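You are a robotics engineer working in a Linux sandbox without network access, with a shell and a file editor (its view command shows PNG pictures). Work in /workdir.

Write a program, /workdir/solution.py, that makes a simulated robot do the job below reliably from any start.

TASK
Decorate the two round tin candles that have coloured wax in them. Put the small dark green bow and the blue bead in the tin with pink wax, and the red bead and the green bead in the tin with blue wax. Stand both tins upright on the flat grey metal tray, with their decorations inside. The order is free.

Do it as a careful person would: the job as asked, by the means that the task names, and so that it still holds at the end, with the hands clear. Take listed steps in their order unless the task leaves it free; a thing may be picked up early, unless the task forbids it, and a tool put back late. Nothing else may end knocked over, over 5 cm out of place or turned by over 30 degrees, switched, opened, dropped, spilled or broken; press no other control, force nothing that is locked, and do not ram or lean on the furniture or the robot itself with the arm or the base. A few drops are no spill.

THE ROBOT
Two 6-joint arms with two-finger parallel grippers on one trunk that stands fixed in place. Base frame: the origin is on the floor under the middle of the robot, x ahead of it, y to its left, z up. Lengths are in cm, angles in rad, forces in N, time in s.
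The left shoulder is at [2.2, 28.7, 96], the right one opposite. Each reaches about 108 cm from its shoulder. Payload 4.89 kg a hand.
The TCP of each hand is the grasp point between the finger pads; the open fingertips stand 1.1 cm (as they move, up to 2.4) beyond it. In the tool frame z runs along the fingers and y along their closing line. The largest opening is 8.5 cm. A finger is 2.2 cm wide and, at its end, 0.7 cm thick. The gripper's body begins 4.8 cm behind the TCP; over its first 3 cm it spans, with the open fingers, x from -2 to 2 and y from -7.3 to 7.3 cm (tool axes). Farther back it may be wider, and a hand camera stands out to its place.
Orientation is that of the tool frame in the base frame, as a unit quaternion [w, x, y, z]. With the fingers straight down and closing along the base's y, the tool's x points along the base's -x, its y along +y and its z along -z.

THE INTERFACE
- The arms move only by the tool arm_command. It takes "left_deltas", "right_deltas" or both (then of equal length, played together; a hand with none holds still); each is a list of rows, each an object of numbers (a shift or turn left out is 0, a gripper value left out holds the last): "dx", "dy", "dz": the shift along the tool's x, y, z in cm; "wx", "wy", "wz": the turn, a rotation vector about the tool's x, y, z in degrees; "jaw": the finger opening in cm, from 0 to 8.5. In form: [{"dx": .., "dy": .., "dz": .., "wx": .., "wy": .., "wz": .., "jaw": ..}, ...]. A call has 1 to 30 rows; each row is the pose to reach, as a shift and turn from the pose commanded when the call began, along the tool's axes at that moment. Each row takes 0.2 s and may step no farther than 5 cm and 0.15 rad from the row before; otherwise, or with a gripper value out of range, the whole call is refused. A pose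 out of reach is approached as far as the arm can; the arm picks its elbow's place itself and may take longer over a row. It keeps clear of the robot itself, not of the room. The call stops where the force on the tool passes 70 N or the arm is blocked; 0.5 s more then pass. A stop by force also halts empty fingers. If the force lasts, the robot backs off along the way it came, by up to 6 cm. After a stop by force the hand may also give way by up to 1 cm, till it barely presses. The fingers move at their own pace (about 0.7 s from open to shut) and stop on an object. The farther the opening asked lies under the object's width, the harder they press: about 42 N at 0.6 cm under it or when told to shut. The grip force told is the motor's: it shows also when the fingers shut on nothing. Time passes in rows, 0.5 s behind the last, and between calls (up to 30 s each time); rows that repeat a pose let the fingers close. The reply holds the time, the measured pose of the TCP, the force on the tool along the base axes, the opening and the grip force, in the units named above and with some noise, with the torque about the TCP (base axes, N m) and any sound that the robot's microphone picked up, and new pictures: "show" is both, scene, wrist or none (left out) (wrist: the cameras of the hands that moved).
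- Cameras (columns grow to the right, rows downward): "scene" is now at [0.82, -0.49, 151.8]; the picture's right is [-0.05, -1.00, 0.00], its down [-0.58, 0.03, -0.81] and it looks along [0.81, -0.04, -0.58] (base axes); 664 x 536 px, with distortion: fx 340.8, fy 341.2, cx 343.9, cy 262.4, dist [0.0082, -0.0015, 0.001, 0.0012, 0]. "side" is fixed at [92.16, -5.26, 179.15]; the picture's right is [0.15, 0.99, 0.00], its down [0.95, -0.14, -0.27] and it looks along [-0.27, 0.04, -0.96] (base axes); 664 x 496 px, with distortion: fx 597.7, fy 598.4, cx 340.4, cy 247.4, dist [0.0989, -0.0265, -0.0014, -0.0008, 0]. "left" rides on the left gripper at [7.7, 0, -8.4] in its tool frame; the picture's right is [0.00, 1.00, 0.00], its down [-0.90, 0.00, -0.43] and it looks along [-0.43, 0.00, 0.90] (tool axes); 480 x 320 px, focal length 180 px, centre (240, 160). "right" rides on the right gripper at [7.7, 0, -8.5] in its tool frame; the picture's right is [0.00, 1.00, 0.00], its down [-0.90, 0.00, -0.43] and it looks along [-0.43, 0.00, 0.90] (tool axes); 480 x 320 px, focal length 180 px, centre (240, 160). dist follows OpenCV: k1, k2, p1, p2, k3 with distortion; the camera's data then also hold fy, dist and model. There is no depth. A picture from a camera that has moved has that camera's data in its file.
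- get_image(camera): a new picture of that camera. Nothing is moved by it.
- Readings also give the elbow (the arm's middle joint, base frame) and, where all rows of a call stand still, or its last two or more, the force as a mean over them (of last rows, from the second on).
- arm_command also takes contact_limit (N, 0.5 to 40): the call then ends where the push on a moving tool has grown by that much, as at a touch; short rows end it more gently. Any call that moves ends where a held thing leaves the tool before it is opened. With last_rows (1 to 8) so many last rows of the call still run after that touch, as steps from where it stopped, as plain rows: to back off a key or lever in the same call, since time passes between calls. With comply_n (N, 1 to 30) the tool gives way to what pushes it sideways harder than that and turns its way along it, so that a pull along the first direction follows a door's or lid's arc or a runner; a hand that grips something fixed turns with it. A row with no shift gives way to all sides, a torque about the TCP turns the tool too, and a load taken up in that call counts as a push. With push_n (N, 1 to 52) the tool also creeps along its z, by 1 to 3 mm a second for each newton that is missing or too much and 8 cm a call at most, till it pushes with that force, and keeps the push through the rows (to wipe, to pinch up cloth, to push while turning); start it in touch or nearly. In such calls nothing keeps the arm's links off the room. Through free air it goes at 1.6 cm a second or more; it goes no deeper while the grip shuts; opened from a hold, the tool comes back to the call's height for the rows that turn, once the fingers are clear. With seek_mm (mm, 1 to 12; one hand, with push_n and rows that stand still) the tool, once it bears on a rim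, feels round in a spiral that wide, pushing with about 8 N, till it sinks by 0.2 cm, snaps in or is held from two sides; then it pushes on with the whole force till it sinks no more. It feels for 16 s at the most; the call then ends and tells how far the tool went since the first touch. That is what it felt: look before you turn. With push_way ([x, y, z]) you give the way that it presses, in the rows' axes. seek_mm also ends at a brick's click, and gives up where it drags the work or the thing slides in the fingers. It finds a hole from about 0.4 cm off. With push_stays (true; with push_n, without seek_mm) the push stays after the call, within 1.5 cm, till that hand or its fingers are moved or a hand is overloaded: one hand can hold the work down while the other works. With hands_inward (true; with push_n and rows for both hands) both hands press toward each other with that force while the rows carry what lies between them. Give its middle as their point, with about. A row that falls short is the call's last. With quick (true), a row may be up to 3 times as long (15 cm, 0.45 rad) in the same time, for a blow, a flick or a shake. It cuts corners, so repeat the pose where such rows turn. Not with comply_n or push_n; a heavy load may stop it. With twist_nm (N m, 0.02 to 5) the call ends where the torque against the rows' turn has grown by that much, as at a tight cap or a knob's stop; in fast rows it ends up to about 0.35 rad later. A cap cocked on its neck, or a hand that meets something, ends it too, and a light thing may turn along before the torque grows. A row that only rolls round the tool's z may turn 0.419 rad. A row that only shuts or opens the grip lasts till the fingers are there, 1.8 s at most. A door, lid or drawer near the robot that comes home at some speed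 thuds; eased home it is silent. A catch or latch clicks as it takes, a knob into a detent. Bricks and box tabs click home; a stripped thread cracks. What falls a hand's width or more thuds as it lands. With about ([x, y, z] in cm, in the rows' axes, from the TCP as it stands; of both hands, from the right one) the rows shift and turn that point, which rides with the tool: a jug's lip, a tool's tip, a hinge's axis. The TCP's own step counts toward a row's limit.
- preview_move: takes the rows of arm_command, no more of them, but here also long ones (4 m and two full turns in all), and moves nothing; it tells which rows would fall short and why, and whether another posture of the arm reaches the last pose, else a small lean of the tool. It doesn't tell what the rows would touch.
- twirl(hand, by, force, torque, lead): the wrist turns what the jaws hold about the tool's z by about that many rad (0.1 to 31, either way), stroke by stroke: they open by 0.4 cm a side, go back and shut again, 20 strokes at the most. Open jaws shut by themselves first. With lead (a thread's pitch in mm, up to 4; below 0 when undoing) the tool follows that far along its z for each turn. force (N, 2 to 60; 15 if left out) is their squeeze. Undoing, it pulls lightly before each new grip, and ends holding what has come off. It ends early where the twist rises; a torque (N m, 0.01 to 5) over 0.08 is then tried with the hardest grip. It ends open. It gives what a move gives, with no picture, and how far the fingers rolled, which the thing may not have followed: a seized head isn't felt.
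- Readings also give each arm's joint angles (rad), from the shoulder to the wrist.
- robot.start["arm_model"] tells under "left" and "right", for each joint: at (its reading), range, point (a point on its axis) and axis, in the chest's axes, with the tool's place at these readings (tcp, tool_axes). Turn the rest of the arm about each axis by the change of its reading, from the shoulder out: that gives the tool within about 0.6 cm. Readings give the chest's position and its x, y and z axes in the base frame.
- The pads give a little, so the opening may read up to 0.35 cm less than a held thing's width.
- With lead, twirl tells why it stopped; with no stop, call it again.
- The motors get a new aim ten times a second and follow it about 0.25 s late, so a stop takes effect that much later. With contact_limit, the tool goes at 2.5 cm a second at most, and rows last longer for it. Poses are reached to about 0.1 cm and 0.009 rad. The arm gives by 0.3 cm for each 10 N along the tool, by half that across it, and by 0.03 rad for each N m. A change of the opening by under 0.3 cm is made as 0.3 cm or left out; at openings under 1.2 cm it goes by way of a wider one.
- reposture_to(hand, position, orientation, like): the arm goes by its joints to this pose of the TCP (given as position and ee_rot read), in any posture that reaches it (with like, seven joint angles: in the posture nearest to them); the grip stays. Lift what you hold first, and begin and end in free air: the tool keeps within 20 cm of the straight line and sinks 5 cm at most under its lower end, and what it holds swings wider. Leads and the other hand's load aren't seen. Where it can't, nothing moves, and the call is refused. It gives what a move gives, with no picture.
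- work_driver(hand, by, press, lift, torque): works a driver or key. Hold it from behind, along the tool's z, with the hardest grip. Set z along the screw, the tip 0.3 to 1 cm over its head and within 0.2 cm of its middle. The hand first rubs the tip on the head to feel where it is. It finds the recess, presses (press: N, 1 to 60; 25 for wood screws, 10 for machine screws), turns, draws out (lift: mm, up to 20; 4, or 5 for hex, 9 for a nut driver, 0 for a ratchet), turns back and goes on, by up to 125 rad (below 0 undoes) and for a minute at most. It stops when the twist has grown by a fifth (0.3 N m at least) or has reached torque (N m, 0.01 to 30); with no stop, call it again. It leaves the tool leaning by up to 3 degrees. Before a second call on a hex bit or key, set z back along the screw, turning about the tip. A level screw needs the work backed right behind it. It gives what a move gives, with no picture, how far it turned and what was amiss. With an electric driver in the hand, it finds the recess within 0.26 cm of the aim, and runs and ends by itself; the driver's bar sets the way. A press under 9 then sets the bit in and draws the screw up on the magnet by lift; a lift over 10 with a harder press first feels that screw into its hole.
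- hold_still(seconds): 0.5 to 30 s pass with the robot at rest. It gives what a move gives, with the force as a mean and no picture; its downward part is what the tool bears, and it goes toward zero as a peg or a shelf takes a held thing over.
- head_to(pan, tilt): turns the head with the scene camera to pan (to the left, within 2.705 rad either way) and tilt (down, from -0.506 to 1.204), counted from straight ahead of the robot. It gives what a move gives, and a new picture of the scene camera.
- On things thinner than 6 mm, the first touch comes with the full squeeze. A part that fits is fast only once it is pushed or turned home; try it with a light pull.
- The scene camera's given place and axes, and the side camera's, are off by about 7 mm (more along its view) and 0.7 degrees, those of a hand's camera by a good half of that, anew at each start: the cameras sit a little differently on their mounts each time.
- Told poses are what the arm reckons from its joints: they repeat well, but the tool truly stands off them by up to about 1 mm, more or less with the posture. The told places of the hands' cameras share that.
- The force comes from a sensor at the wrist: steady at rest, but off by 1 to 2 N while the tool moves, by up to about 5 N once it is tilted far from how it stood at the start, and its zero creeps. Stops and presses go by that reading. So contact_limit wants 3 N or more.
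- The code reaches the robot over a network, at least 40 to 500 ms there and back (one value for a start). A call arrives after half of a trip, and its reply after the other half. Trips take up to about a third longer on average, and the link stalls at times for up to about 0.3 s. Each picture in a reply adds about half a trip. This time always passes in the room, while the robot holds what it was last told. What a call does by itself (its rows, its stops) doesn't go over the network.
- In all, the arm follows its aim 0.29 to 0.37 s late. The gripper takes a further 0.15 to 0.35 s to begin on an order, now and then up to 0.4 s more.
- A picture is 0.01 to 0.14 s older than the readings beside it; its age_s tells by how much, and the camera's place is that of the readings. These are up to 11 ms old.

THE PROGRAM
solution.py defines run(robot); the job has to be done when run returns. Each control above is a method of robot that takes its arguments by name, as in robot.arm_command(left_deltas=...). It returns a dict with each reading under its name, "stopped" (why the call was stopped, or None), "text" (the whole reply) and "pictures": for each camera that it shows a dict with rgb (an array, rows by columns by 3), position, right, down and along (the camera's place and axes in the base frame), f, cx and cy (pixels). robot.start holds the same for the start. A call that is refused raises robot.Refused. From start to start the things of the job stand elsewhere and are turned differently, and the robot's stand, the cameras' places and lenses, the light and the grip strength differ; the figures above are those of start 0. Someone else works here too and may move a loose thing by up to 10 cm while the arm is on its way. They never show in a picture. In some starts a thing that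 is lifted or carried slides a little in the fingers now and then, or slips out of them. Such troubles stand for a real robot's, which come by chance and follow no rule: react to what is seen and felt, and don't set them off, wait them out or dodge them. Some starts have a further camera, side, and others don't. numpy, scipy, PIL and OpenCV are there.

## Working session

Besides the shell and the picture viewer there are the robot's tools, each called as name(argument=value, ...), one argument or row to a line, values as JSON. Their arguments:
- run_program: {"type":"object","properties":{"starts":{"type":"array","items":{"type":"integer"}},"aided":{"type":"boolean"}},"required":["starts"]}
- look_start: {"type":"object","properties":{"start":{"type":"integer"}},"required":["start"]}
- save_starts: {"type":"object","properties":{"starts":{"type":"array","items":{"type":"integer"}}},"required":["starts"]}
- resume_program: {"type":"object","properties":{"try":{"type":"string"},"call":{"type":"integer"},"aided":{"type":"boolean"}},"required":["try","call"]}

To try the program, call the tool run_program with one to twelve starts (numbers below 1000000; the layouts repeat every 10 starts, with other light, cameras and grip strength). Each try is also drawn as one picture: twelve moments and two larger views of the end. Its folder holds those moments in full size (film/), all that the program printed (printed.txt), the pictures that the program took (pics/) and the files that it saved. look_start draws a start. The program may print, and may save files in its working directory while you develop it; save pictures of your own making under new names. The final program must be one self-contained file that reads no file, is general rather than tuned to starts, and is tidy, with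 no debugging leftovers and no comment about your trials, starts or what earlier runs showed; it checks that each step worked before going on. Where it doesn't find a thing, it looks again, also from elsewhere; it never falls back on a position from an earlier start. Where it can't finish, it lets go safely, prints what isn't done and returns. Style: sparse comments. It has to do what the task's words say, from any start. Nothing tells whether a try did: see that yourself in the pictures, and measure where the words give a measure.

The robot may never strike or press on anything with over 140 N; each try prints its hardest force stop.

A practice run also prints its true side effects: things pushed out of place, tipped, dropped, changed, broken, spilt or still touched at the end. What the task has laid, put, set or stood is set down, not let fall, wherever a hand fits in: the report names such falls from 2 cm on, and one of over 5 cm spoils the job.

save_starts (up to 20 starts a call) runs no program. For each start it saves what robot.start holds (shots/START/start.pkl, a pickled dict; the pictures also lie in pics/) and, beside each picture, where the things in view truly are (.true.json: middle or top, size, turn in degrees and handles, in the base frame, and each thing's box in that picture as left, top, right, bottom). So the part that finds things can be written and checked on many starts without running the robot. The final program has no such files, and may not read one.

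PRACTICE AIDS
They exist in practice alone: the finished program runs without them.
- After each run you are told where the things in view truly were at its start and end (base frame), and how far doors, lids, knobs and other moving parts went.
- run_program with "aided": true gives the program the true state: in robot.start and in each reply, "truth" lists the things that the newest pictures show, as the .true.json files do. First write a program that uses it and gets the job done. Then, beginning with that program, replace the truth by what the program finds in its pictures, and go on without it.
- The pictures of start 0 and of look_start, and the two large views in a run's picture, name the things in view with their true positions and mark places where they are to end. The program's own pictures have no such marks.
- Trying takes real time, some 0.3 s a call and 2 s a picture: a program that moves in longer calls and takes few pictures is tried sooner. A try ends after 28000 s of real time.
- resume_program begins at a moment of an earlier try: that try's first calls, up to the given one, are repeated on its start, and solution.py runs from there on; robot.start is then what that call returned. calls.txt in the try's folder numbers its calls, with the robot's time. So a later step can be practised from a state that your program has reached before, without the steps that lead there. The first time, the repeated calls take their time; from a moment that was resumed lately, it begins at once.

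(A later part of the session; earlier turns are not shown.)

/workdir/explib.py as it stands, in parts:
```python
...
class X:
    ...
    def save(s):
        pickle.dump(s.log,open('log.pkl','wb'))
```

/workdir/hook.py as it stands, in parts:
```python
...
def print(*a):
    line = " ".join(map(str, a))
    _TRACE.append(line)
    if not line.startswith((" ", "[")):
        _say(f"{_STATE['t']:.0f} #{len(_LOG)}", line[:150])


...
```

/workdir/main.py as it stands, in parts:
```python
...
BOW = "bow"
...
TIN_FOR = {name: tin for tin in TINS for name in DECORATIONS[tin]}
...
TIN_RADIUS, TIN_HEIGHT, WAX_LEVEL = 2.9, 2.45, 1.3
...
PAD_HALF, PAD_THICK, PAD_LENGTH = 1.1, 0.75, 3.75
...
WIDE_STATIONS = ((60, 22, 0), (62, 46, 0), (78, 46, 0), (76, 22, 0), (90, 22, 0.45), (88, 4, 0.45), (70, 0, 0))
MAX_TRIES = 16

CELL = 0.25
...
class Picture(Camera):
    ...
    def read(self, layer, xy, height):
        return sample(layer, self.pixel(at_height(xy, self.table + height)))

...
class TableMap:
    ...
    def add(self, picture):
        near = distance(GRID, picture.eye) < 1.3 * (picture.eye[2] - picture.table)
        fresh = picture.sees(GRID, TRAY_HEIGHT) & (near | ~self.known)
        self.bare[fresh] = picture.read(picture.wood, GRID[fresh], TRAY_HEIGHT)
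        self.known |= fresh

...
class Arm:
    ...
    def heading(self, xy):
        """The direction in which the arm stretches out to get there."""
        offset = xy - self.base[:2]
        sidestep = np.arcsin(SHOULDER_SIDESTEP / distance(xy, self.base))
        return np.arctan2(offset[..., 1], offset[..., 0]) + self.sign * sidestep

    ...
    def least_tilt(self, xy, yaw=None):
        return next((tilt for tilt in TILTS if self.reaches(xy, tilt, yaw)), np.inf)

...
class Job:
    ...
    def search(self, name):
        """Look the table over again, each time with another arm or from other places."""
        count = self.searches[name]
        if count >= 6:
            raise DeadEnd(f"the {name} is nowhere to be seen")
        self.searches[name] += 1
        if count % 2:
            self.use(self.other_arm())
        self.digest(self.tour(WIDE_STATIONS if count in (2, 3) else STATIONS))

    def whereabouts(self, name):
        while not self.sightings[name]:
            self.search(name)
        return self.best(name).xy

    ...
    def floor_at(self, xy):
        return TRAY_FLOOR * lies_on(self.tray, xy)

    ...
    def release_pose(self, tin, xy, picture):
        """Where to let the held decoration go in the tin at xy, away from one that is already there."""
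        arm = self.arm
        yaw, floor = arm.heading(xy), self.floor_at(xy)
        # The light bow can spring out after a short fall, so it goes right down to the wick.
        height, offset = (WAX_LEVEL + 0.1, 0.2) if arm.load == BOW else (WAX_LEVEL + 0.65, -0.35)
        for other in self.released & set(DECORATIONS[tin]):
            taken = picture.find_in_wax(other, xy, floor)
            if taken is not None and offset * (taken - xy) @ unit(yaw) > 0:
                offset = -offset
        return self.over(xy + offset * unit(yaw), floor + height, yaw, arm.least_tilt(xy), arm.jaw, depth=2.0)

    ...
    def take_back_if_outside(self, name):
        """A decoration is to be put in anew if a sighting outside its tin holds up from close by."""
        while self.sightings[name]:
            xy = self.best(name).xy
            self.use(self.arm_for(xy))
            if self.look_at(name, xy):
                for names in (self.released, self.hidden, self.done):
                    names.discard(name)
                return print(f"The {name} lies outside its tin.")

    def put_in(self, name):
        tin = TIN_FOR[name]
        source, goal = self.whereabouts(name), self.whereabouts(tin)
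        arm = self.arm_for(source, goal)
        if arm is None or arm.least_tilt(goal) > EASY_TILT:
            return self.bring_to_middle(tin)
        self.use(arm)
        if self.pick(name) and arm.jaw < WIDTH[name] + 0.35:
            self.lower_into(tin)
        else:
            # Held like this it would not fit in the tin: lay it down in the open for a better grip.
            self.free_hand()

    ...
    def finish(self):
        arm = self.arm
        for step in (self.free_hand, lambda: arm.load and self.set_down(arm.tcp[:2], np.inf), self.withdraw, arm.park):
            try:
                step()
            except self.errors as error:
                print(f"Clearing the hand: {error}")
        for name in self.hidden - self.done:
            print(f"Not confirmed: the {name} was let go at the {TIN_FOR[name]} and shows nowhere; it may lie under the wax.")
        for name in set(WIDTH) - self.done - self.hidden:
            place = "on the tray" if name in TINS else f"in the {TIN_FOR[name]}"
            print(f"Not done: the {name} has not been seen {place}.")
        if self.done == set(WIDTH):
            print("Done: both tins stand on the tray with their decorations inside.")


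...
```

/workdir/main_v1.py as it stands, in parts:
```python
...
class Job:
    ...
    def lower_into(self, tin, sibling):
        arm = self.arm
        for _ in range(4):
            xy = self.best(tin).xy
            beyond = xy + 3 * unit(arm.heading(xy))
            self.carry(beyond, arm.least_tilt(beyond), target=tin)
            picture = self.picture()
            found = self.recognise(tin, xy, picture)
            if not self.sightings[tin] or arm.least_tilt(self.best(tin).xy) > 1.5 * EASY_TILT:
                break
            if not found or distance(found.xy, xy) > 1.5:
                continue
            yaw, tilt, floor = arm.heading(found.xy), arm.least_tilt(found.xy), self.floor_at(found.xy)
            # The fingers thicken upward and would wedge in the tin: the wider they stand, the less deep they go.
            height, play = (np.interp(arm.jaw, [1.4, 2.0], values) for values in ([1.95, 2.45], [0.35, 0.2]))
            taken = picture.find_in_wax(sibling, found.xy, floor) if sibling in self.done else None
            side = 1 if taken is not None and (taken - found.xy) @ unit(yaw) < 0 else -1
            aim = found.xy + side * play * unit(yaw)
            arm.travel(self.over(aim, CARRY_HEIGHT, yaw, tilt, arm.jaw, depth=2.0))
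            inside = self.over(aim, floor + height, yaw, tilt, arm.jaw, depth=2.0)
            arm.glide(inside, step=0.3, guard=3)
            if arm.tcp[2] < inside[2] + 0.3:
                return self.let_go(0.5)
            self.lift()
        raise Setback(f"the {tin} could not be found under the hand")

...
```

resume_program(
  try="040_start2016",
  call=48,
  aided=true,
)

```text
start 2016: the program ran to its end; ended at 127 s after 8 calls; force stops 0; side effects: none; picture: runs/055_start2016/film.png
truly, at the start (base frame, cm): green resin bow middle [75.6, -16.5, 75.2], turned 169.0 degrees; candle tin middle [90.6, -0.2, 76.3], turned -127.0 degrees; blue glass bead middle [69.1, -5.1, 75.7], turned -52.0 degrees; cooling tray middle [74.2, 20.6, 75.6], turned -70.0 degrees; red glass bead middle [75.8, -21.1, 75.7], turned 83.0 degrees; candle tin middle [96.2, -27.4, 76.3], turned 90.0 degrees; green glass bead middle [82.1, -13.3, 75.6], turned 98.0 degrees; cream glass bead middle [78.0, -25.0, 75.5], turned -90.0 degrees; kitchen scale tare button middle [93.9, 27.5, 76.9], slid to -0.0 (shut 0.0, open 0.2)
truly, at the end (base frame, cm): candle tin middle [90.7, -0.2, 76.3], turned -126.0 degrees; blue glass bead middle [69.1, -5.1, 75.7], turned -52.0 degrees; cooling tray middle [74.2, 20.6, 75.6], turned -70.0 degrees; candle tin middle [96.2, -27.4, 76.3], turned 90.0 degrees; green glass bead middle [82.1, -13.3, 75.6], turned 98.0 degrees
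truly, parts that move: kitchen scale tare button slides from 0 (shut) to 2 (open) mm: -0 at the start, -0 to -0 on the way, -0 at the end; red socket button slides from 0 (shut) to 3 (open) mm: -0 at the start, -0 to -0 on the way, -0 at the end; orange socket button slides from 0 (shut) to 3 (open) mm: -0 at the start, -0 to -0 on the way, -0 at the end; green socket button slides from 0 (shut) to 3 (open) mm: -0 at the start, -0 to -0 on the way, -0 at the end; yellow socket button slides from 0 (shut) to 3 (open) mm: -0 at the start, -0 to -0 on the way, -0 at the end; blue socket button slides from 0 (shut) to 3 (open) mm: -0 at the start, -0 to -0 on the way, -0 at the end; glue gun trigger turns from 0 (shut) to 20 (open) degrees: -0 at the start, -0 to -0 on the way, -0 at the end
before [-0.01  0.03  0.  ] True 78.77 [90.28 -0.32 78.86] along 0.19 across -0.06 z [76.3, 77.2] tilt 12 yaw -162.0 tin [90.6, -0.2]
after along 0.73 across -0.03 z [75.4, 77.0] tilt 39 yaw -158.0 tin [90.7, -0.2]
```

resume_program(
  try="040_start2016",
  call=48,
  aided=true,
)

```text
start 2016: the program ran to its end; ended at 127 s after 8 calls; force stops 0; side effects: none; picture: runs/056_start2016/film.png
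truly, at the start (base frame, cm): green resin bow middle [75.6, -16.5, 75.2], turned 169.0 degrees; candle tin middle [90.6, -0.2, 76.3], turned -127.0 degrees; blue glass bead middle [69.1, -5.1, 75.7], turned -52.0 degrees; cooling tray middle [74.2, 20.6, 75.6], turned -70.0 degrees; red glass bead middle [75.8, -21.1, 75.7], turned 83.0 degrees; candle tin middle [96.2, -27.4, 76.3], turned 90.0 degrees; green glass bead middle [82.1, -13.3, 75.6], turned 98.0 degrees; cream glass bead middle [78.0, -25.0, 75.5], turned -90.0 degrees; kitchen scale tare button middle [93.9, 27.5, 76.9], slid to -0.0 (shut 0.0, open 0.2)
truly, at the end (base frame, cm): candle tin middle [90.6, -0.3, 76.3], turned -128.0 degrees; blue glass bead middle [69.1, -5.1, 75.7], turned -52.0 degrees; cooling tray middle [74.2, 20.6, 75.6], turned -70.0 degrees; candle tin middle [96.2, -27.4, 76.3], turned 90.0 degrees; green glass bead middle [82.1, -13.3, 75.6], turned 98.0 degrees
truly, parts that move: kitchen scale tare button slides from 0 (shut) to 2 (open) mm: -0 at the start, -0 to -0 on the way, -0 at the end; red socket button slides from 0 (shut) to 3 (open) mm: -0 at the start, -0 to -0 on the way, -0 at the end; orange socket button slides from 0 (shut) to 3 (open) mm: -0 at the start, -0 to -0 on the way, -0 at the end; green socket button slides from 0 (shut) to 3 (open) mm: -0 at the start, -0 to -0 on the way, -0 at the end; yellow socket button slides from 0 (shut) to 3 (open) mm: -0 at the start, -0 to -0 on the way, -0 at the end; blue socket button slides from 0 (shut) to 3 (open) mm: -0 at the start, -0 to -0 on the way, -0 at the end; glue gun trigger turns from 0 (shut) to 20 (open) degrees: -0 at the start, -0 to -0 on the way, -0 at the end
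before [-0.01 -0.03 -0.  ] True 78.77 [90.29 -0.35 78.88] along 0.29 across -0.09 z [76.3, 77.2] tilt 12 yaw -162.0 tin [90.6, -0.2]
after along 0.45 across -0.57 z [75.4, 76.7] tilt 60 yaw -160.0 tin [90.6, -0.3]
```

resume_program(
  try="040_start2016",
  call=48,
  aided=true,
)

```text
start 2016: the program ran to its end; ended at 127 s after 8 calls; force stops 0; side effects: none; picture: runs/057_start2016/film.png
truly, at the start (base frame, cm): green resin bow middle [75.6, -16.5, 75.2], turned 169.0 degrees; candle tin middle [90.6, -0.2, 76.3], turned -127.0 degrees; blue glass bead middle [69.1, -5.1, 75.7], turned -52.0 degrees; cooling tray middle [74.2, 20.6, 75.6], turned -70.0 degrees; red glass bead middle [75.8, -21.1, 75.7], turned 83.0 degrees; candle tin middle [96.2, -27.4, 76.3], turned 90.0 degrees; green glass bead middle [82.1, -13.3, 75.6], turned 98.0 degrees; cream glass bead middle [78.0, -25.0, 75.5], turned -90.0 degrees; kitchen scale tare button middle [93.9, 27.5, 76.9], slid to -0.0 (shut 0.0, open 0.2)
truly, at the end (base frame, cm): candle tin middle [90.7, -0.3, 76.3], turned -127.0 degrees; blue glass bead middle [69.1, -5.1, 75.7], turned -52.0 degrees; cooling tray middle [74.2, 20.6, 75.6], turned -70.0 degrees; candle tin middle [96.2, -27.4, 76.3], turned 90.0 degrees; green glass bead middle [82.1, -13.3, 75.6], turned 98.0 degrees
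truly, parts that move: kitchen scale tare button slides from 0 (shut) to 2 (open) mm: -0 at the start, -0 to -0 on the way, -0 at the end; red socket button slides from 0 (shut) to 3 (open) mm: -0 at the start, -0 to -0 on the way, -0 at the end; orange socket button slides from 0 (shut) to 3 (open) mm: -0 at the start, -0 to -0 on the way, -0 at the end; green socket button slides from 0 (shut) to 3 (open) mm: -0 at the start, -0 to -0 on the way, -0 at the end; yellow socket button slides from 0 (shut) to 3 (open) mm: -0 at the start, -0 to -0 on the way, -0 at the end; blue socket button slides from 0 (shut) to 3 (open) mm: -0 at the start, -0 to -0 on the way, -0 at the end; glue gun trigger turns from 0 (shut) to 20 (open) degrees: -0 at the start, -0 to -0 on the way, -0 at the end
before [-0.02  0.02 -0.  ] True 78.77 [90.29 -0.33 78.78] along 0.19 across -0.06 z [76.2, 77.1] tilt 12 yaw -162.0 tin [90.6, -0.2]
after along 0.95 across -0.31 z [75.3, 77.0] tilt 35 yaw -151.0 tin [90.7, -0.3]
```

```bash
cd /workdir && python3 - <<'E'
s=open('main.py').read()
def rep(old,new):
    global s
    assert s.count(old)==1,old
    s=s.replace(old,new)
rep("""        yaw, floor = arm.heading(xy), self.floor_at(xy)
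        # The light bow can spring out after a short fall, so it goes right down to the wick.
        height, offset = (WAX_LEVEL + 0.1, 0.2) if arm.load == BOW else (WAX_LEVEL + 0.65, -0.35)
""","""        yaw, tilt, floor = arm.heading(xy), arm.least_tilt(xy), self.floor_at(xy)
        # The light bow is not to fall onto the wick, so it goes down till it touches.
        height, offset = (WAX_LEVEL - PAD_HALF * np.sin(tilt), 0.2) if arm.load == BOW else (WAX_LEVEL + 0.65, -0.35)
""")
rep("floor + height, yaw, arm.least_tilt(xy), arm.jaw, depth=2.0)","floor + height, yaw, tilt, arm.jaw, depth=2.0)")
rep("MAX_TRIES = 16\n","MAX_TRIES, MAX_SEARCHES = 16, 6\n")
rep("        if count >= 6:\n","        if count >= MAX_SEARCHES:\n")
rep("""                    names.discard(name)
                return print(f"The {name} lies outside its tin.")
""","""                    names.discard(name)
                print(f"The {name} lies outside its tin.")
                return True
        return False
""")
rep("""            try:
                self.whereabouts(name)
            except DeadEnd:
                self.hidden.add(name)
            self.take_back_if_outside(name)
""","""            while not self.take_back_if_outside(name):
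                if self.searches[name] >= MAX_SEARCHES:
                    return self.hidden.add(name)
                self.search(name)
""")
rep("""            print(f"Not confirmed: the {name} was let go at the {TIN_FOR[name]} and shows nowhere; it may lie under the wax.")
""","""            print(f"Not confirmed: the {name} was let go at the {TIN_FOR[name]} but shows neither in it nor within reach.",
                  "It may lie under the wax.")
""")
open('main.py','w').write(s)
E
python3 -c "import ast;ast.parse(open('/workdir/main.py').read())" && diff main_v7.py main.py; cp main.py solution.py; cp main.py main_v8.py
```

```text
38c38
< MAX_TRIES = 16
---
> MAX_TRIES, MAX_SEARCHES = 16, 6
546c546
<         if count >= 6:
---
>         if count >= MAX_SEARCHES:
797,799c797,799
<         yaw, floor = arm.heading(xy), self.floor_at(xy)
<         # The light bow can spring out after a short fall, so it goes right down to the wick.
<         height, offset = (WAX_LEVEL + 0.1, 0.2) if arm.load == BOW else (WAX_LEVEL + 0.65, -0.35)
---
>         yaw, tilt, floor = arm.heading(xy), arm.least_tilt(xy), self.floor_at(xy)
>         # The light bow is not to fall onto the wick, so it goes down till it touches.
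>         height, offset = (WAX_LEVEL - PAD_HALF * np.sin(tilt), 0.2) if arm.load == BOW else (WAX_LEVEL + 0.65, -0.35)
804c804
<         return self.over(xy + offset * unit(yaw), floor + height, yaw, arm.least_tilt(xy), arm.jaw, depth=2.0)
---
>         return self.over(xy + offset * unit(yaw), floor + height, yaw, tilt, arm.jaw, depth=2.0)
886c886,888
<                 return print(f"The {name} lies outside its tin.")
---
>                 print(f"The {name} lies outside its tin.")
>                 return True
>         return False
907,911c909,912
<             try:
<                 self.whereabouts(name)
<             except DeadEnd:
<                 self.hidden.add(name)
<             self.take_back_if_outside(name)
---
>             while not self.take_back_if_outside(name):
>                 if self.searches[name] >= MAX_SEARCHES:
>                     return self.hidden.add(name)
>                 self.search(name)
988c989,990
<             print(f"Not confirmed: the {name} was let go at the {TIN_FOR[name]} and shows nowhere; it may lie under the wax.")
---
>             print(f"Not confirmed: the {name} was let go at the {TIN_FOR[name]} but shows neither in it nor within reach.",
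>                   "It may lie under the wax.")
```

run_program(
  starts=[3020,3021,3022,3023,3024,3025,3026,3027,3028,3029,3034,3036],
)

```text
start 3020: the program ran to its end; ended at 500 s after 247 calls; force stops 0; side effects: none; picture: runs/058_start3020/film.png
truly, at the start (base frame, cm): green resin bow middle [66.3, -9.6, 75.2], turned 121.0 degrees; candle tin middle [90.2, 1.7, 76.3], turned 45.0 degrees; blue glass bead middle [73.8, -14.9, 75.7], turned 53.0 degrees; cooling tray middle [73.5, 31.2, 75.6], turned -63.0 degrees; red glass bead middle [71.2, 5.5, 75.7], turned 115.0 degrees; candle tin middle [82.3, -33.3, 76.3], turned 172.0 degrees; green glass bead middle [85.4, -22.4, 75.6], turned -16.0 degrees; cream glass bead middle [78.0, -25.0, 75.5], turned -90.0 degrees; kitchen scale tare button middle [93.9, 27.5, 76.9], slid to -0.0 (shut 0.0, open 0.2)
truly, at the end (base frame, cm): green resin bow middle [70.1, 29.8, 76.4], turned -174.0 degrees; candle tin middle [69.2, 29.1, 76.7], turned 72.0 degrees; blue glass bead middle [68.3, 28.7, 76.5], turned 107.0 degrees; cooling tray middle [73.5, 31.2, 75.6], turned -63.0 degrees; red glass bead middle [78.0, 31.9, 76.5], turned 75.0 degrees; candle tin middle [77.9, 33.4, 76.7], turned -144.0 degrees; green glass bead middle [79.2, 32.4, 76.3], turned 41.0 degrees
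truly, parts that move: kitchen scale tare button slides from 0 (shut) to 2 (open) mm: -0 at the start, -0 to -0 on the way, -0 at the end; orange socket button slides from 0 (shut) to 3 (open) mm: -0 at the start, -0 to -0 on the way, -0 at the end; red socket button slides from 0 (shut) to 3 (open) mm: -0 at the start, -0 to -0 on the way, -0 at the end; green socket button slides from 0 (shut) to 3 (open) mm: -0 at the start, -0 to -0 on the way, -0 at the end; hot plate dial turns from 0 (shut) to 243 (open) degrees: 0 at the start, 0 to 0 on the way, 0 at the end; blue socket button slides from 0 (shut) to 3 (open) mm: -0 at the start, -0 to -0 on the way, -0 at the end; yellow socket button slides from 0 (shut) to 3 (open) mm: -0 at the start, -0 to -0 on the way, -0 at the end
Trying again: the bow slipped out of the fingers
Done: both tins stand on the tray with their decorations inside.

start 3021: the program ran to its end; ended at 553 s after 234 calls; force stops 0; side effects: none; picture: runs/058_start3021/film.png
truly, at the start (base frame, cm): green resin bow middle [89.9, 16.2, 75.2], turned 41.0 degrees; candle tin middle [77.6, -6.7, 76.3], turned 34.0 degrees; blue glass bead middle [69.7, -19.5, 75.7], turned -127.0 degrees; cooling tray middle [71.2, 32.9, 75.6], turned 168.0 degrees; red glass bead middle [63.1, 2.7, 75.7], turned 25.0 degrees; candle tin middle [83.9, -29.1, 76.3], turned -151.0 degrees; green glass bead middle [72.0, -13.6, 75.6], turned -42.0 degrees; cream glass bead middle [73.0, -25.0, 75.5], turned -90.0 degrees
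truly, at the end (base frame, cm): green resin bow middle [72.1, 36.9, 76.4], turned 31.0 degrees; candle tin middle [71.6, 37.5, 76.7], turned 86.0 degrees; blue glass bead middle [70.7, 37.1, 76.5], turned -71.0 degrees; cooling tray middle [71.2, 32.9, 75.6], turned 168.0 degrees; red glass bead middle [69.0, 27.2, 76.5], turned 42.0 degrees; candle tin middle [70.0, 28.1, 76.7], turned -105.0 degrees; green glass bead middle [70.5, 28.8, 76.4], turned -9.0 degrees
truly, parts that move: kitchen scale tare button slides from 0 (shut) to 2 (open) mm: -0 at the start, -0 to -0 on the way, -0 at the end; orange socket button slides from 0 (shut) to 3 (open) mm: -0 at the start, -0 to -0 on the way, -0 at the end; red socket button slides from 0 (shut) to 3 (open) mm: -0 at the start, -0 to -0 on the way, -0 at the end; green socket button slides from 0 (shut) to 3 (open) mm: -0 at the start, -0 to -0 on the way, -0 at the end; hot plate dial turns from 0 (shut) to 243 (open) degrees: 0 at the start, 0 to 0 on the way, 0 at the end; blue socket button slides from 0 (shut) to 3 (open) mm: -0 at the start, -0 to -0 on the way, -0 at the end; yellow socket button slides from 0 (shut) to 3 (open) mm: -0 at the start, -0 to -0 on the way, -0 at the end
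Trying again: the bow has moved
Trying again: the bow slipped out of the fingers
Done: both tins stand on the tray with their decorations inside.

start 3022: the program ran to its end; ended at 505 s after 220 calls; force stops 0; side effects: none; picture: runs/058_start3022/film.png
truly, at the start (base frame, cm): green resin bow middle [87.8, 0.3, 75.2], turned 154.0 degrees; candle tin middle [79.2, 2.2, 76.3], turned 128.0 degrees; blue glass bead middle [64.0, 1.6, 75.7], turned 124.0 degrees; cooling tray middle [70.6, 22.0, 75.6], turned 125.0 degrees; red glass bead middle [63.7, -9.9, 75.7], turned 124.0 degrees; candle tin middle [94.6, -22.8, 76.3], turned -6.0 degrees; green glass bead middle [73.4, -7.4, 75.6], turned 80.0 degrees; cream glass bead middle [73.0, -25.0, 75.5], turned -90.0 degrees
truly, at the end (base frame, cm): green resin bow middle [79.8, 20.1, 76.5], turned 175.0 degrees; candle tin middle [78.8, 20.2, 76.7], turned 142.0 degrees; blue glass bead middle [77.6, 20.5, 76.5], turned 42.0 degrees; cooling tray middle [75.0, 17.6, 75.6], turned 125.0 degrees; red glass bead middle [69.9, 13.9, 76.5], turned 133.0 degrees; candle tin middle [71.0, 14.8, 76.7], turned 22.0 degrees; green glass bead middle [71.7, 15.4, 76.4], turned 105.0 degrees
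truly, parts that move: kitchen scale tare button slides from 0 (shut) to 2 (open) mm: -0 at the start, -0 to -0 on the way, -0 at the end; red socket button slides from 0 (shut) to 3 (open) mm: -0 at the start, -0 to -0 on the way, -0 at the end; green socket button slides from 0 (shut) to 3 (open) mm: -0 at the start, -0 to -0 on the way, -0 at the end; yellow socket button slides from 0 (shut) to 3 (open) mm: -0 at the start, -0 to -0 on the way, -0 at the end; orange socket button slides from 0 (shut) to 3 (open) mm: -0 at the start, -0 to -0 on the way, -0 at the end; hot plate dial turns from 0 (shut) to 243 (open) degrees: 0 at the start, 0 to 0 on the way, 0 at the end; blue socket button slides from 0 (shut) to 3 (open) mm: -0 at the start, -0 to -0 on the way, -0 at the end
Done: both tins stand on the tray with their decorations inside.

start 3023: the program ran to its end; ended at 391 s after 200 calls; force stops 0; side effects: none; picture: runs/058_start3023/film.png
truly, at the start (base frame, cm): green resin bow middle [87.1, 12.2, 75.2], turned 177.0 degrees; candle tin middle [86.4, -7.3, 76.3], turned -25.0 degrees; blue glass bead middle [61.9, -16.8, 75.7], turned -9.0 degrees; cooling tray middle [74.3, 19.9, 75.6], turned -165.0 degrees; red glass bead middle [77.1, -34.2, 75.7], turned 43.0 degrees; candle tin middle [75.9, -12.0, 76.3], turned -22.0 degrees; green glass bead middle [71.5, -19.9, 75.6], turned -64.0 degrees; cream glass bead middle [73.0, -25.0, 75.5], turned -90.0 degrees; kitchen scale tare button middle [88.9, 27.5, 76.9], slid to -0.0 (shut 0.0, open 0.2); hot plate dial middle [97.5, -47.1, 77.8], turned to 0.0 degrees (shut 0.0, open 243.0); kitchen scale middle [97.5, 33.0, 75.9], turned -90.0 degrees; steel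 stirring spoon middle [102.8, -43.9, 85.8], turned 28.0 degrees; candle tin middle [97.5, -56.2, 76.3], turned -90.0 degrees
truly, at the end (base frame, cm): green resin bow middle [73.2, 23.6, 76.4], turned -176.0 degrees; candle tin middle [73.1, 24.4, 76.7], turned -2.0 degrees; blue glass bead middle [73.8, 24.9, 76.5], turned 11.0 degrees; cooling tray middle [74.3, 19.9, 75.6], turned -165.0 degrees; red glass bead middle [74.8, 14.3, 76.5], turned 176.0 degrees; candle tin middle [75.5, 15.1, 76.7], turned -4.0 degrees; green glass bead middle [76.5, 15.2, 76.4], turned -76.0 degrees
truly, parts that move: kitchen scale tare button slides from 0 (shut) to 2 (open) mm: -0 at the start, -0 to -0 on the way, -0 at the end; hot plate dial turns from 0 (shut) to 243 (open) degrees: 0 at the start, 0 to 0 on the way, 0 at the end; orange socket button slides from 0 (shut) to 3 (open) mm: -0 at the start, -0 to -0 on the way, -0 at the end; red socket button slides from 0 (shut) to 3 (open) mm: -0 at the start, -0 to -0 on the way, -0 at the end; green socket button slides from 0 (shut) to 3 (open) mm: -0 at the start, -0 to -0 on the way, -0 at the end; yellow socket button slides from 0 (shut) to 3 (open) mm: -0 at the start, -0 to -0 on the way, -0 at the end; blue socket button slides from 0 (shut) to 3 (open) mm: -0 at the start, -0 to -0 on the way, -0 at the end
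Done: both tins stand on the tray with their decorations inside.

start 3024: the program ran to its end; ended at 377 s after 194 calls; force stops 0; side effects: none; picture: runs/058_start3024/film.png
truly, at the start (base frame, cm): green resin bow middle [78.7, -20.6, 75.2], turned -42.0 degrees; candle tin middle [91.7, -3.9, 76.3], turned -155.0 degrees; blue glass bead middle [87.6, -28.3, 75.7], turned 11.0 degrees; cooling tray middle [75.3, 8.6, 75.6], turned 156.0 degrees; red glass bead middle [67.9, -27.3, 75.7], turned 166.0 degrees; candle tin middle [89.3, -18.6, 76.3], turned -127.0 degrees; green glass bead middle [80.5, -9.8, 75.6], turned 64.0 degrees; cream glass bead middle [78.0, -30.0, 75.5], turned -90.0 degrees
truly, at the end (base frame, cm): green resin bow middle [77.4, 13.8, 76.4], turned 8.0 degrees; candle tin middle [77.4, 13.2, 76.7], turned -147.0 degrees; blue glass bead middle [76.6, 12.0, 76.5], turned -27.0 degrees; cooling tray middle [75.3, 8.6, 75.6], turned 156.0 degrees; red glass bead middle [72.7, 4.3, 76.5], turned -146.0 degrees; candle tin middle [73.5, 4.4, 76.7], turned -113.0 degrees; green glass bead middle [74.5, 4.3, 76.4], turned 50.0 degrees
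truly, parts that move: kitchen scale tare button slides from 0 (shut) to 2 (open) mm: -0 at the start, -0 to -0 on the way, -0 at the end; orange socket button slides from 0 (shut) to 3 (open) mm: -0 at the start, -0 to -0 on the way, -0 at the end; red socket button slides from 0 (shut) to 3 (open) mm: -0 at the start, -0 to -0 on the way, -0 at the end; green socket button slides from 0 (shut) to 3 (open) mm: -0 at the start, -0 to -0 on the way, -0 at the end; hot plate dial turns from 0 (shut) to 243 (open) degrees: 0 at the start, 0 to 0 on the way, 0 at the end; blue socket button slides from 0 (shut) to 3 (open) mm: -0 at the start, -0 to -0 on the way, -0 at the end; yellow socket button slides from 0 (shut) to 3 (open) mm: -0 at the start, -0 to -0 on the way, -0 at the end; glue gun trigger turns from 0 (shut) to 20 (open) degrees: -0 at the start, -0 to -0 on the way, -0 at the end
Done: both tins stand on the tray with their decorations inside.

start 3025: the program ran to its end; ended at 483 s after 218 calls; force stops 0; side effects: none; picture: runs/058_start3025/film.png
truly, at the start (base frame, cm): green resin bow middle [81.3, -7.7, 75.2], turned -109.0 degrees; candle tin middle [77.2, 9.6, 76.3], turned -91.0 degrees; blue glass bead middle [81.2, 2.8, 75.7], turned 148.0 degrees; cooling tray middle [77.4, 34.7, 75.6], turned -68.0 degrees; red glass bead middle [74.3, -33.9, 75.7], turned -44.0 degrees; candle tin middle [87.1, -22.9, 76.3], turned 161.0 degrees; green glass bead middle [72.7, -14.4, 75.6], turned -2.0 degrees; cream glass bead middle [78.0, -25.0, 75.5], turned -90.0 degrees; kitchen scale tare button middle [93.9, 27.5, 76.9], slid to -0.0 (shut 0.0, open 0.2)
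truly, at the end (base frame, cm): green resin bow middle [82.4, 36.1, 76.4], turned -138.0 degrees; candle tin middle [81.8, 36.5, 76.7], turned -75.0 degrees; blue glass bead middle [82.1, 37.4, 76.5], turned -176.0 degrees; cooling tray middle [77.4, 34.7, 75.6], turned -68.0 degrees; red glass bead middle [72.1, 33.3, 76.5], turned 59.0 degrees; candle tin middle [72.9, 33.0, 76.7], turned -157.0 degrees; green glass bead middle [73.6, 33.8, 76.4], turned 27.0 degrees
truly, parts that move: kitchen scale tare button slides from 0 (shut) to 2 (open) mm: -0 at the start, -0 to -0 on the way, -0 at the end; orange socket button slides from 0 (shut) to 3 (open) mm: -0 at the start, -0 to -0 on the way, -0 at the end; red socket button slides from 0 (shut) to 3 (open) mm: -0 at the start, -0 to -0 on the way, -0 at the end; green socket button slides from 0 (shut) to 3 (open) mm: -0 at the start, -0 to -0 on the way, -0 at the end; hot plate dial turns from 0 (shut) to 243 (open) degrees: 0 at the start, 0 to 0 on the way, 0 at the end; blue socket button slides from 0 (shut) to 3 (open) mm: -0 at the start, -0 to -0 on the way, -0 at the end; yellow socket button slides from 0 (shut) to 3 (open) mm: -0 at the start, -0 to -0 on the way, -0 at the end
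Done: both tins stand on the tray with their decorations inside.

start 3026: the program ran to its end; ended at 462 s after 240 calls; force stops 0; side effects: none; picture: runs/058_start3026/film.png
truly, at the start (base frame, cm): green resin bow middle [75.6, -16.5, 75.2], turned 169.0 degrees; candle tin middle [90.6, -0.2, 76.3], turned -127.0 degrees; blue glass bead middle [69.1, -5.1, 75.7], turned -52.0 degrees; cooling tray middle [74.2, 20.6, 75.6], turned -70.0 degrees; red glass bead middle [75.8, -21.1, 75.7], turned 83.0 degrees; candle tin middle [96.2, -27.4, 76.3], turned 90.0 degrees; green glass bead middle [82.1, -13.3, 75.6], turned 98.0 degrees; cream glass bead middle [78.0, -25.0, 75.5], turned -90.0 degrees
truly, at the end (base frame, cm): green resin bow middle [70.7, 19.6, 76.5], turned -148.0 degrees; candle tin middle [69.8, 19.0, 76.7], turned -110.0 degrees; blue glass bead middle [68.8, 18.2, 76.5], turned -37.0 degrees; cooling tray middle [74.2, 20.6, 75.6], turned -70.0 degrees; red glass bead middle [77.7, 21.1, 76.4], turned 118.0 degrees; candle tin middle [78.8, 22.1, 76.7], turned 127.0 degrees; green glass bead middle [79.4, 22.6, 76.4], turned 101.0 degrees
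truly, parts that move: kitchen scale tare button slides from 0 (shut) to 2 (open) mm: -0 at the start, -0 to -0 on the way, -0 at the end; orange socket button slides from 0 (shut) to 3 (open) mm: -0 at the start, -0 to -0 on the way, -0 at the end; red socket button slides from 0 (shut) to 3 (open) mm: -0 at the start, -0 to -0 on the way, -0 at the end; green socket button slides from 0 (shut) to 3 (open) mm: -0 at the start, -0 to -0 on the way, -0 at the end; yellow socket button slides from 0 (shut) to 3 (open) mm: -0 at the start, -0 to -0 on the way, -0 at the end; hot plate dial turns from 0 (shut) to 243 (open) degrees: 0 at the start, 0 to 0 on the way, 0 at the end; blue socket button slides from 0 (shut) to 3 (open) mm: -0 at the start, -0 to -0 on the way, -0 at the end
Trying again: the fingers missed the bow
Trying again: the bow is not where it was expected
Done: both tins stand on the tray with their decorations inside.

start 3027: the program ran to its end; ended at 481 s after 237 calls; force stops 0; side effects: none; picture: runs/058_start3027/film.png
truly, at the start (base frame, cm): green resin bow middle [68.8, 27.2, 75.2], turned 35.0 degrees; candle tin middle [84.2, -1.5, 76.3], turned -25.0 degrees; blue glass bead middle [80.6, -15.3, 75.7], turned -108.0 degrees; cooling tray middle [83.0, 15.0, 75.6], turned -90.0 degrees; red glass bead middle [75.7, -19.9, 75.7], turned -16.0 degrees; candle tin middle [87.5, -26.7, 76.3], turned 14.0 degrees; green glass bead middle [78.2, -28.1, 75.6], turned 56.0 degrees; kitchen scale tare button middle [93.9, 27.5, 76.9], slid to -0.0 (shut 0.0, open 0.2); cream glass bead middle [78.0, -25.0, 75.5], turned -90.0 degrees; kitchen scale middle [102.5, 33.0, 75.9], turned -90.0 degrees
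truly, at the end (base frame, cm): green resin bow middle [79.1, 13.9, 76.0], turned 9.0 degrees; candle tin middle [78.4, 14.8, 76.7], turned -11.0 degrees; blue glass bead middle [77.1, 14.0, 76.4], turned -92.0 degrees; cooling tray middle [83.0, 15.0, 75.6], turned -90.0 degrees; red glass bead middle [87.4, 14.1, 76.5], turned -9.0 degrees; candle tin middle [88.0, 14.6, 76.7], turned 42.0 degrees; green glass bead middle [88.7, 15.0, 76.4], turned 129.0 degrees
truly, parts that move: kitchen scale tare button slides from 0 (shut) to 2 (open) mm: -0 at the start, -0 to -0 on the way, -0 at the end; orange socket button slides from 0 (shut) to 3 (open) mm: -0 at the start, -0 to -0 on the way, -0 at the end; red socket button slides from 0 (shut) to 3 (open) mm: -0 at the start, -0 to -0 on the way, -0 at the end; green socket button slides from 0 (shut) to 3 (open) mm: -0 at the start, -0 to -0 on the way, -0 at the end; yellow socket button slides from 0 (shut) to 3 (open) mm: -0 at the start, -0 to -0 on the way, -0 at the end; blue socket button slides from 0 (shut) to 3 (open) mm: -0 at the start, -0 to -0 on the way, -0 at the end; hot plate dial turns from 0 (shut) to 243 (open) degrees: 0 at the start, 0 to 0 on the way, 0 at the end
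Done: both tins stand on the tray with their decorations inside.

start 3028: the program ran to its end; ended at 386 s after 199 calls; force stops 0; side effects: none; picture: runs/058_start3028/film.png
truly, at the start (base frame, cm): green resin bow middle [73.5, -19.5, 75.2], turned 168.0 degrees; candle tin middle [69.3, -8.4, 76.3], turned 104.0 degrees; blue glass bead middle [79.2, -0.6, 75.7], turned -41.0 degrees; cooling tray middle [77.5, 14.4, 75.6], turned -50.0 degrees; red glass bead middle [87.0, -6.0, 75.7], turned 99.0 degrees; candle tin middle [86.6, -12.5, 76.3], turned -32.0 degrees; green glass bead middle [77.6, -21.6, 75.6], turned 50.0 degrees; cream glass bead middle [78.0, -30.0, 75.5], turned -90.0 degrees; kitchen scale tare button middle [93.9, 22.5, 76.9], slid to -0.0 (shut 0.0, open 0.2); hot plate dial middle [102.5, -52.1, 77.8], turned to 0.0 degrees (shut 0.0, open 243.0); steel stirring spoon middle [107.8, -48.9, 85.8], turned 28.0 degrees
truly, at the end (base frame, cm): green resin bow middle [81.8, 18.0, 76.5], turned -144.0 degrees; candle tin middle [80.9, 17.4, 76.7], turned 125.0 degrees; blue glass bead middle [79.5, 16.9, 76.5], turned -98.0 degrees; cooling tray middle [77.5, 14.4, 75.6], turned -50.0 degrees; red glass bead middle [72.6, 10.8, 76.5], turned 115.0 degrees; candle tin middle [73.8, 11.1, 76.7], turned -10.0 degrees; green glass bead middle [74.7, 11.6, 76.4], turned 73.0 degrees
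truly, parts that move: kitchen scale tare button slides from 0 (shut) to 2 (open) mm: -0 at the start, -0 to -0 on the way, -0 at the end; hot plate dial turns from 0 (shut) to 243 (open) degrees: 0 at the start, 0 to 0 on the way, 0 at the end; orange socket button slides from 0 (shut) to 3 (open) mm: -0 at the start, -0 to -0 on the way, -0 at the end; red socket button slides from 0 (shut) to 3 (open) mm: -0 at the start, -0 to -0 on the way, -0 at the end; green socket button slides from 0 (shut) to 3 (open) mm: -0 at the start, -0 to -0 on the way, -0 at the end; blue socket button slides from 0 (shut) to 3 (open) mm: -0 at the start, -0 to -0 on the way, -0 at the end; yellow socket button slides from 0 (shut) to 3 (open) mm: -0 at the start, -0 to -0 on the way, -0 at the end
Done: both tins stand on the tray with their decorations inside.

start 3029: the program ran to its end; ended at 474 s after 240 calls; force stops 0; side effects: none; picture: runs/058_start3029/film.png
truly, at the start (base frame, cm): green resin bow middle [71.4, -4.1, 75.2], turned 170.0 degrees; candle tin middle [87.8, -12.7, 76.3], turned -170.0 degrees; blue glass bead middle [63.8, 1.0, 75.7], turned -105.0 degrees; cooling tray middle [70.2, 29.1, 75.6], turned 161.0 degrees; red glass bead middle [70.7, -23.9, 75.7], turned 178.0 degrees; candle tin middle [75.5, 6.0, 76.3], turned 168.0 degrees; green glass bead middle [86.9, 1.5, 75.6], turned -88.0 degrees; cream glass bead middle [73.0, -20.0, 75.5], turned -90.0 degrees
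truly, at the end (base frame, cm): green resin bow middle [71.3, 34.4, 76.4], turned -140.0 degrees; candle tin middle [71.7, 33.8, 76.7], turned -133.0 degrees; blue glass bead middle [72.8, 34.4, 76.5], turned -110.0 degrees; cooling tray middle [70.2, 29.1, 75.6], turned 161.0 degrees; red glass bead middle [67.2, 24.3, 76.5], turned -75.0 degrees; candle tin middle [68.4, 24.8, 76.7], turned -174.0 degrees; green glass bead middle [69.1, 24.8, 76.4], turned -76.0 degrees
truly, parts that move: kitchen scale tare button slides from 0 (shut) to 2 (open) mm: -0 at the start, -0 to -0 on the way, -0 at the end; orange socket button slides from 0 (shut) to 3 (open) mm: -0 at the start, -0 to -0 on the way, -0 at the end; red socket button slides from 0 (shut) to 3 (open) mm: -0 at the start, -0 to -0 on the way, -0 at the end; green socket button slides from 0 (shut) to 3 (open) mm: -0 at the start, -0 to -0 on the way, -0 at the end; yellow socket button slides from 0 (shut) to 3 (open) mm: -0 at the start, -0 to -0 on the way, -0 at the end; hot plate dial turns from 0 (shut) to 243 (open) degrees: 0 at the start, 0 to 0 on the way, 0 at the end; blue socket button slides from 0 (shut) to 3 (open) mm: -0 at the start, -0 to -0 on the way, -0 at the end
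Trying again: the bow slipped out of the fingers
Trying again: the bow is not where it was expected
Done: both tins stand on the tray with their decorations inside.

start 3034: the program ran to its end; ended at 406 s after 194 calls; force stops 0; side effects: none; picture: runs/058_start3034/film.png
truly, at the start (base frame, cm): green resin bow middle [78.6, -20.6, 75.2], turned -42.0 degrees; candle tin middle [91.7, -3.9, 76.3], turned -155.0 degrees; blue glass bead middle [87.6, -28.3, 75.7], turned 11.0 degrees; cooling tray middle [75.3, 8.6, 75.6], turned 156.0 degrees; red glass bead middle [67.9, -27.3, 75.7], turned 166.0 degrees; candle tin middle [89.3, -18.6, 76.3], turned -127.0 degrees; green glass bead middle [80.5, -9.8, 75.6], turned 64.0 degrees; cream glass bead middle [78.0, -30.0, 75.5], turned -90.0 degrees
truly, at the end (base frame, cm): green resin bow middle [77.4, 13.3, 76.4], turned 30.0 degrees; candle tin middle [77.5, 12.9, 76.7], turned -142.0 degrees; blue glass bead middle [77.7, 11.9, 76.4], turned 19.0 degrees; cooling tray middle [75.3, 8.6, 75.6], turned 156.0 degrees; red glass bead middle [72.7, 4.2, 76.5], turned -160.0 degrees; candle tin middle [73.6, 4.1, 76.7], turned -108.0 degrees; green glass bead middle [74.3, 4.5, 76.4], turned 83.0 degrees
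truly, parts that move: kitchen scale tare button slides from 0 (shut) to 2 (open) mm: -0 at the start, -0 to -0 on the way, -0 at the end; orange socket button slides from 0 (shut) to 3 (open) mm: -0 at the start, -0 to -0 on the way, -0 at the end; red socket button slides from 0 (shut) to 3 (open) mm: -0 at the start, -0 to -0 on the way, -0 at the end; green socket button slides from 0 (shut) to 3 (open) mm: -0 at the start, -0 to -0 on the way, -0 at the end; hot plate dial turns from 0 (shut) to 243 (open) degrees: 0 at the start, 0 to 0 on the way, 0 at the end; yellow socket button slides from 0 (shut) to 3 (open) mm: -0 at the start, -0 to -0 on the way, -0 at the end; blue socket button slides from 0 (shut) to 3 (open) mm: -0 at the start, -0 to -0 on the way, -0 at the end
Done: both tins stand on the tray with their decorations inside.

start 3036: the program ran to its end; ended at 441 s after 232 calls; force stops 0; side effects: none; picture: runs/058_start3036/film.png
truly, at the start (base frame, cm): green resin bow middle [75.6, -16.5, 75.2], turned 169.0 degrees; candle tin middle [90.6, -0.2, 76.3], turned -127.0 degrees; blue glass bead middle [69.1, -5.1, 75.7], turned -52.0 degrees; cooling tray middle [74.2, 20.6, 75.6], turned -70.0 degrees; red glass bead middle [75.8, -21.1, 75.7], turned 83.0 degrees; candle tin middle [96.2, -27.4, 76.3], turned 90.0 degrees; green glass bead middle [82.1, -13.3, 75.6], turned 98.0 degrees; cream glass bead middle [78.0, -25.0, 75.5], turned -90.0 degrees; kitchen scale tare button middle [93.9, 27.5, 76.9], slid to -0.0 (shut 0.0, open 0.2)
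truly, at the end (base frame, cm): green resin bow middle [70.3, 19.5, 76.5], turned -160.0 degrees; candle tin middle [69.6, 18.8, 76.7], turned -110.0 degrees; blue glass bead middle [68.8, 18.5, 76.5], turned -36.0 degrees; cooling tray middle [74.2, 20.6, 75.6], turned -70.0 degrees; red glass bead middle [78.2, 20.8, 76.5], turned 163.0 degrees; candle tin middle [78.7, 22.2, 76.7], turned 125.0 degrees; green glass bead middle [79.3, 22.7, 76.4], turned 110.0 degrees
truly, parts that move: kitchen scale tare button slides from 0 (shut) to 2 (open) mm: -0 at the start, -0 to -0 on the way, -0 at the end; red socket button slides from 0 (shut) to 3 (open) mm: -0 at the start, -0 to -0 on the way, -0 at the end; green socket button slides from 0 (shut) to 3 (open) mm: -0 at the start, -0 to -0 on the way, -0 at the end; yellow socket button slides from 0 (shut) to 3 (open) mm: -0 at the start, -0 to -0 on the way, -0 at the end; orange socket button slides from 0 (shut) to 3 (open) mm: -0 at the start, -0 to -0 on the way, -0 at the end; blue socket button slides from 0 (shut) to 3 (open) mm: -0 at the start, -0 to -0 on the way, -0 at the end; hot plate dial turns from 0 (shut) to 243 (open) degrees: 0 at the start, 0 to 0 on the way, 0 at the end
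Trying again: the fingers missed the bow
Trying again: the bow is not where it was expected
Done: both tins stand on the tray with their decorations inside.
```

```bash
cd /workdir && cmp main.py solution.py && python3 - <<'E'
import glob,json
from PIL import Image, ImageDraw
fs=[]
for r in ('3026','3036'):
    fs+=[f for f in sorted(glob.glob(f'runs/058_start{r}/pics/*.png')) if 'scene' not in f and 'side' not in f][10:16]
m=Image.new('RGB',(3*480,4*320))
for i,f in enumerate(fs):
    im=Image.open(f).convert('RGB'); j=json.load(open(f[:-4]+'.json'))
    ImageDraw.Draw(im).text((3,3),f[14:18]+' '+f.split('/')[-1]+' '+str(j['position']),fill=(255,255,0))
    m.paste(im,((i%3)*480,(i//3)*320))
m.resize((1200,1066)).save('v/a.png')
E
sed -n 32,48p runs/058_start3026/calls.txt | tr '\n' ';'; echo; sed -n 32,48p runs/058_start3036/calls.txt | tr '\n' ';'
```

```text
32 69.6 s arm_command;33 70.7 s arm_command;34 74.5 s arm_command;35 74.6 s get_image;36 76.9 s arm_command;37 78.7 s arm_command;38 78.8 s get_image;39 79.9 s arm_command;40 82.3 s arm_command;41 85.1 s arm_command;42 86.1 s arm_command;43 87.1 s arm_command;44 89.1 s arm_command;45 90.8 s arm_command;46 93.0 s arm_command;47 95.0 s arm_command;48 96.7 s arm_command;
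32 71.5 s arm_command;33 71.6 s get_image;34 73.9 s arm_command;35 75.7 s arm_command;36 75.8 s get_image;37 76.8 s arm_command;38 79.2 s arm_command;39 82.2 s arm_command;40 83.1 s arm_command;41 84.1 s arm_command;42 86.0 s arm_command;43 87.8 s arm_command;44 89.9 s arm_command;45 92.1 s arm_command;46 93.8 s arm_command;47 93.9 s get_image;48 96.3 s arm_command;
```

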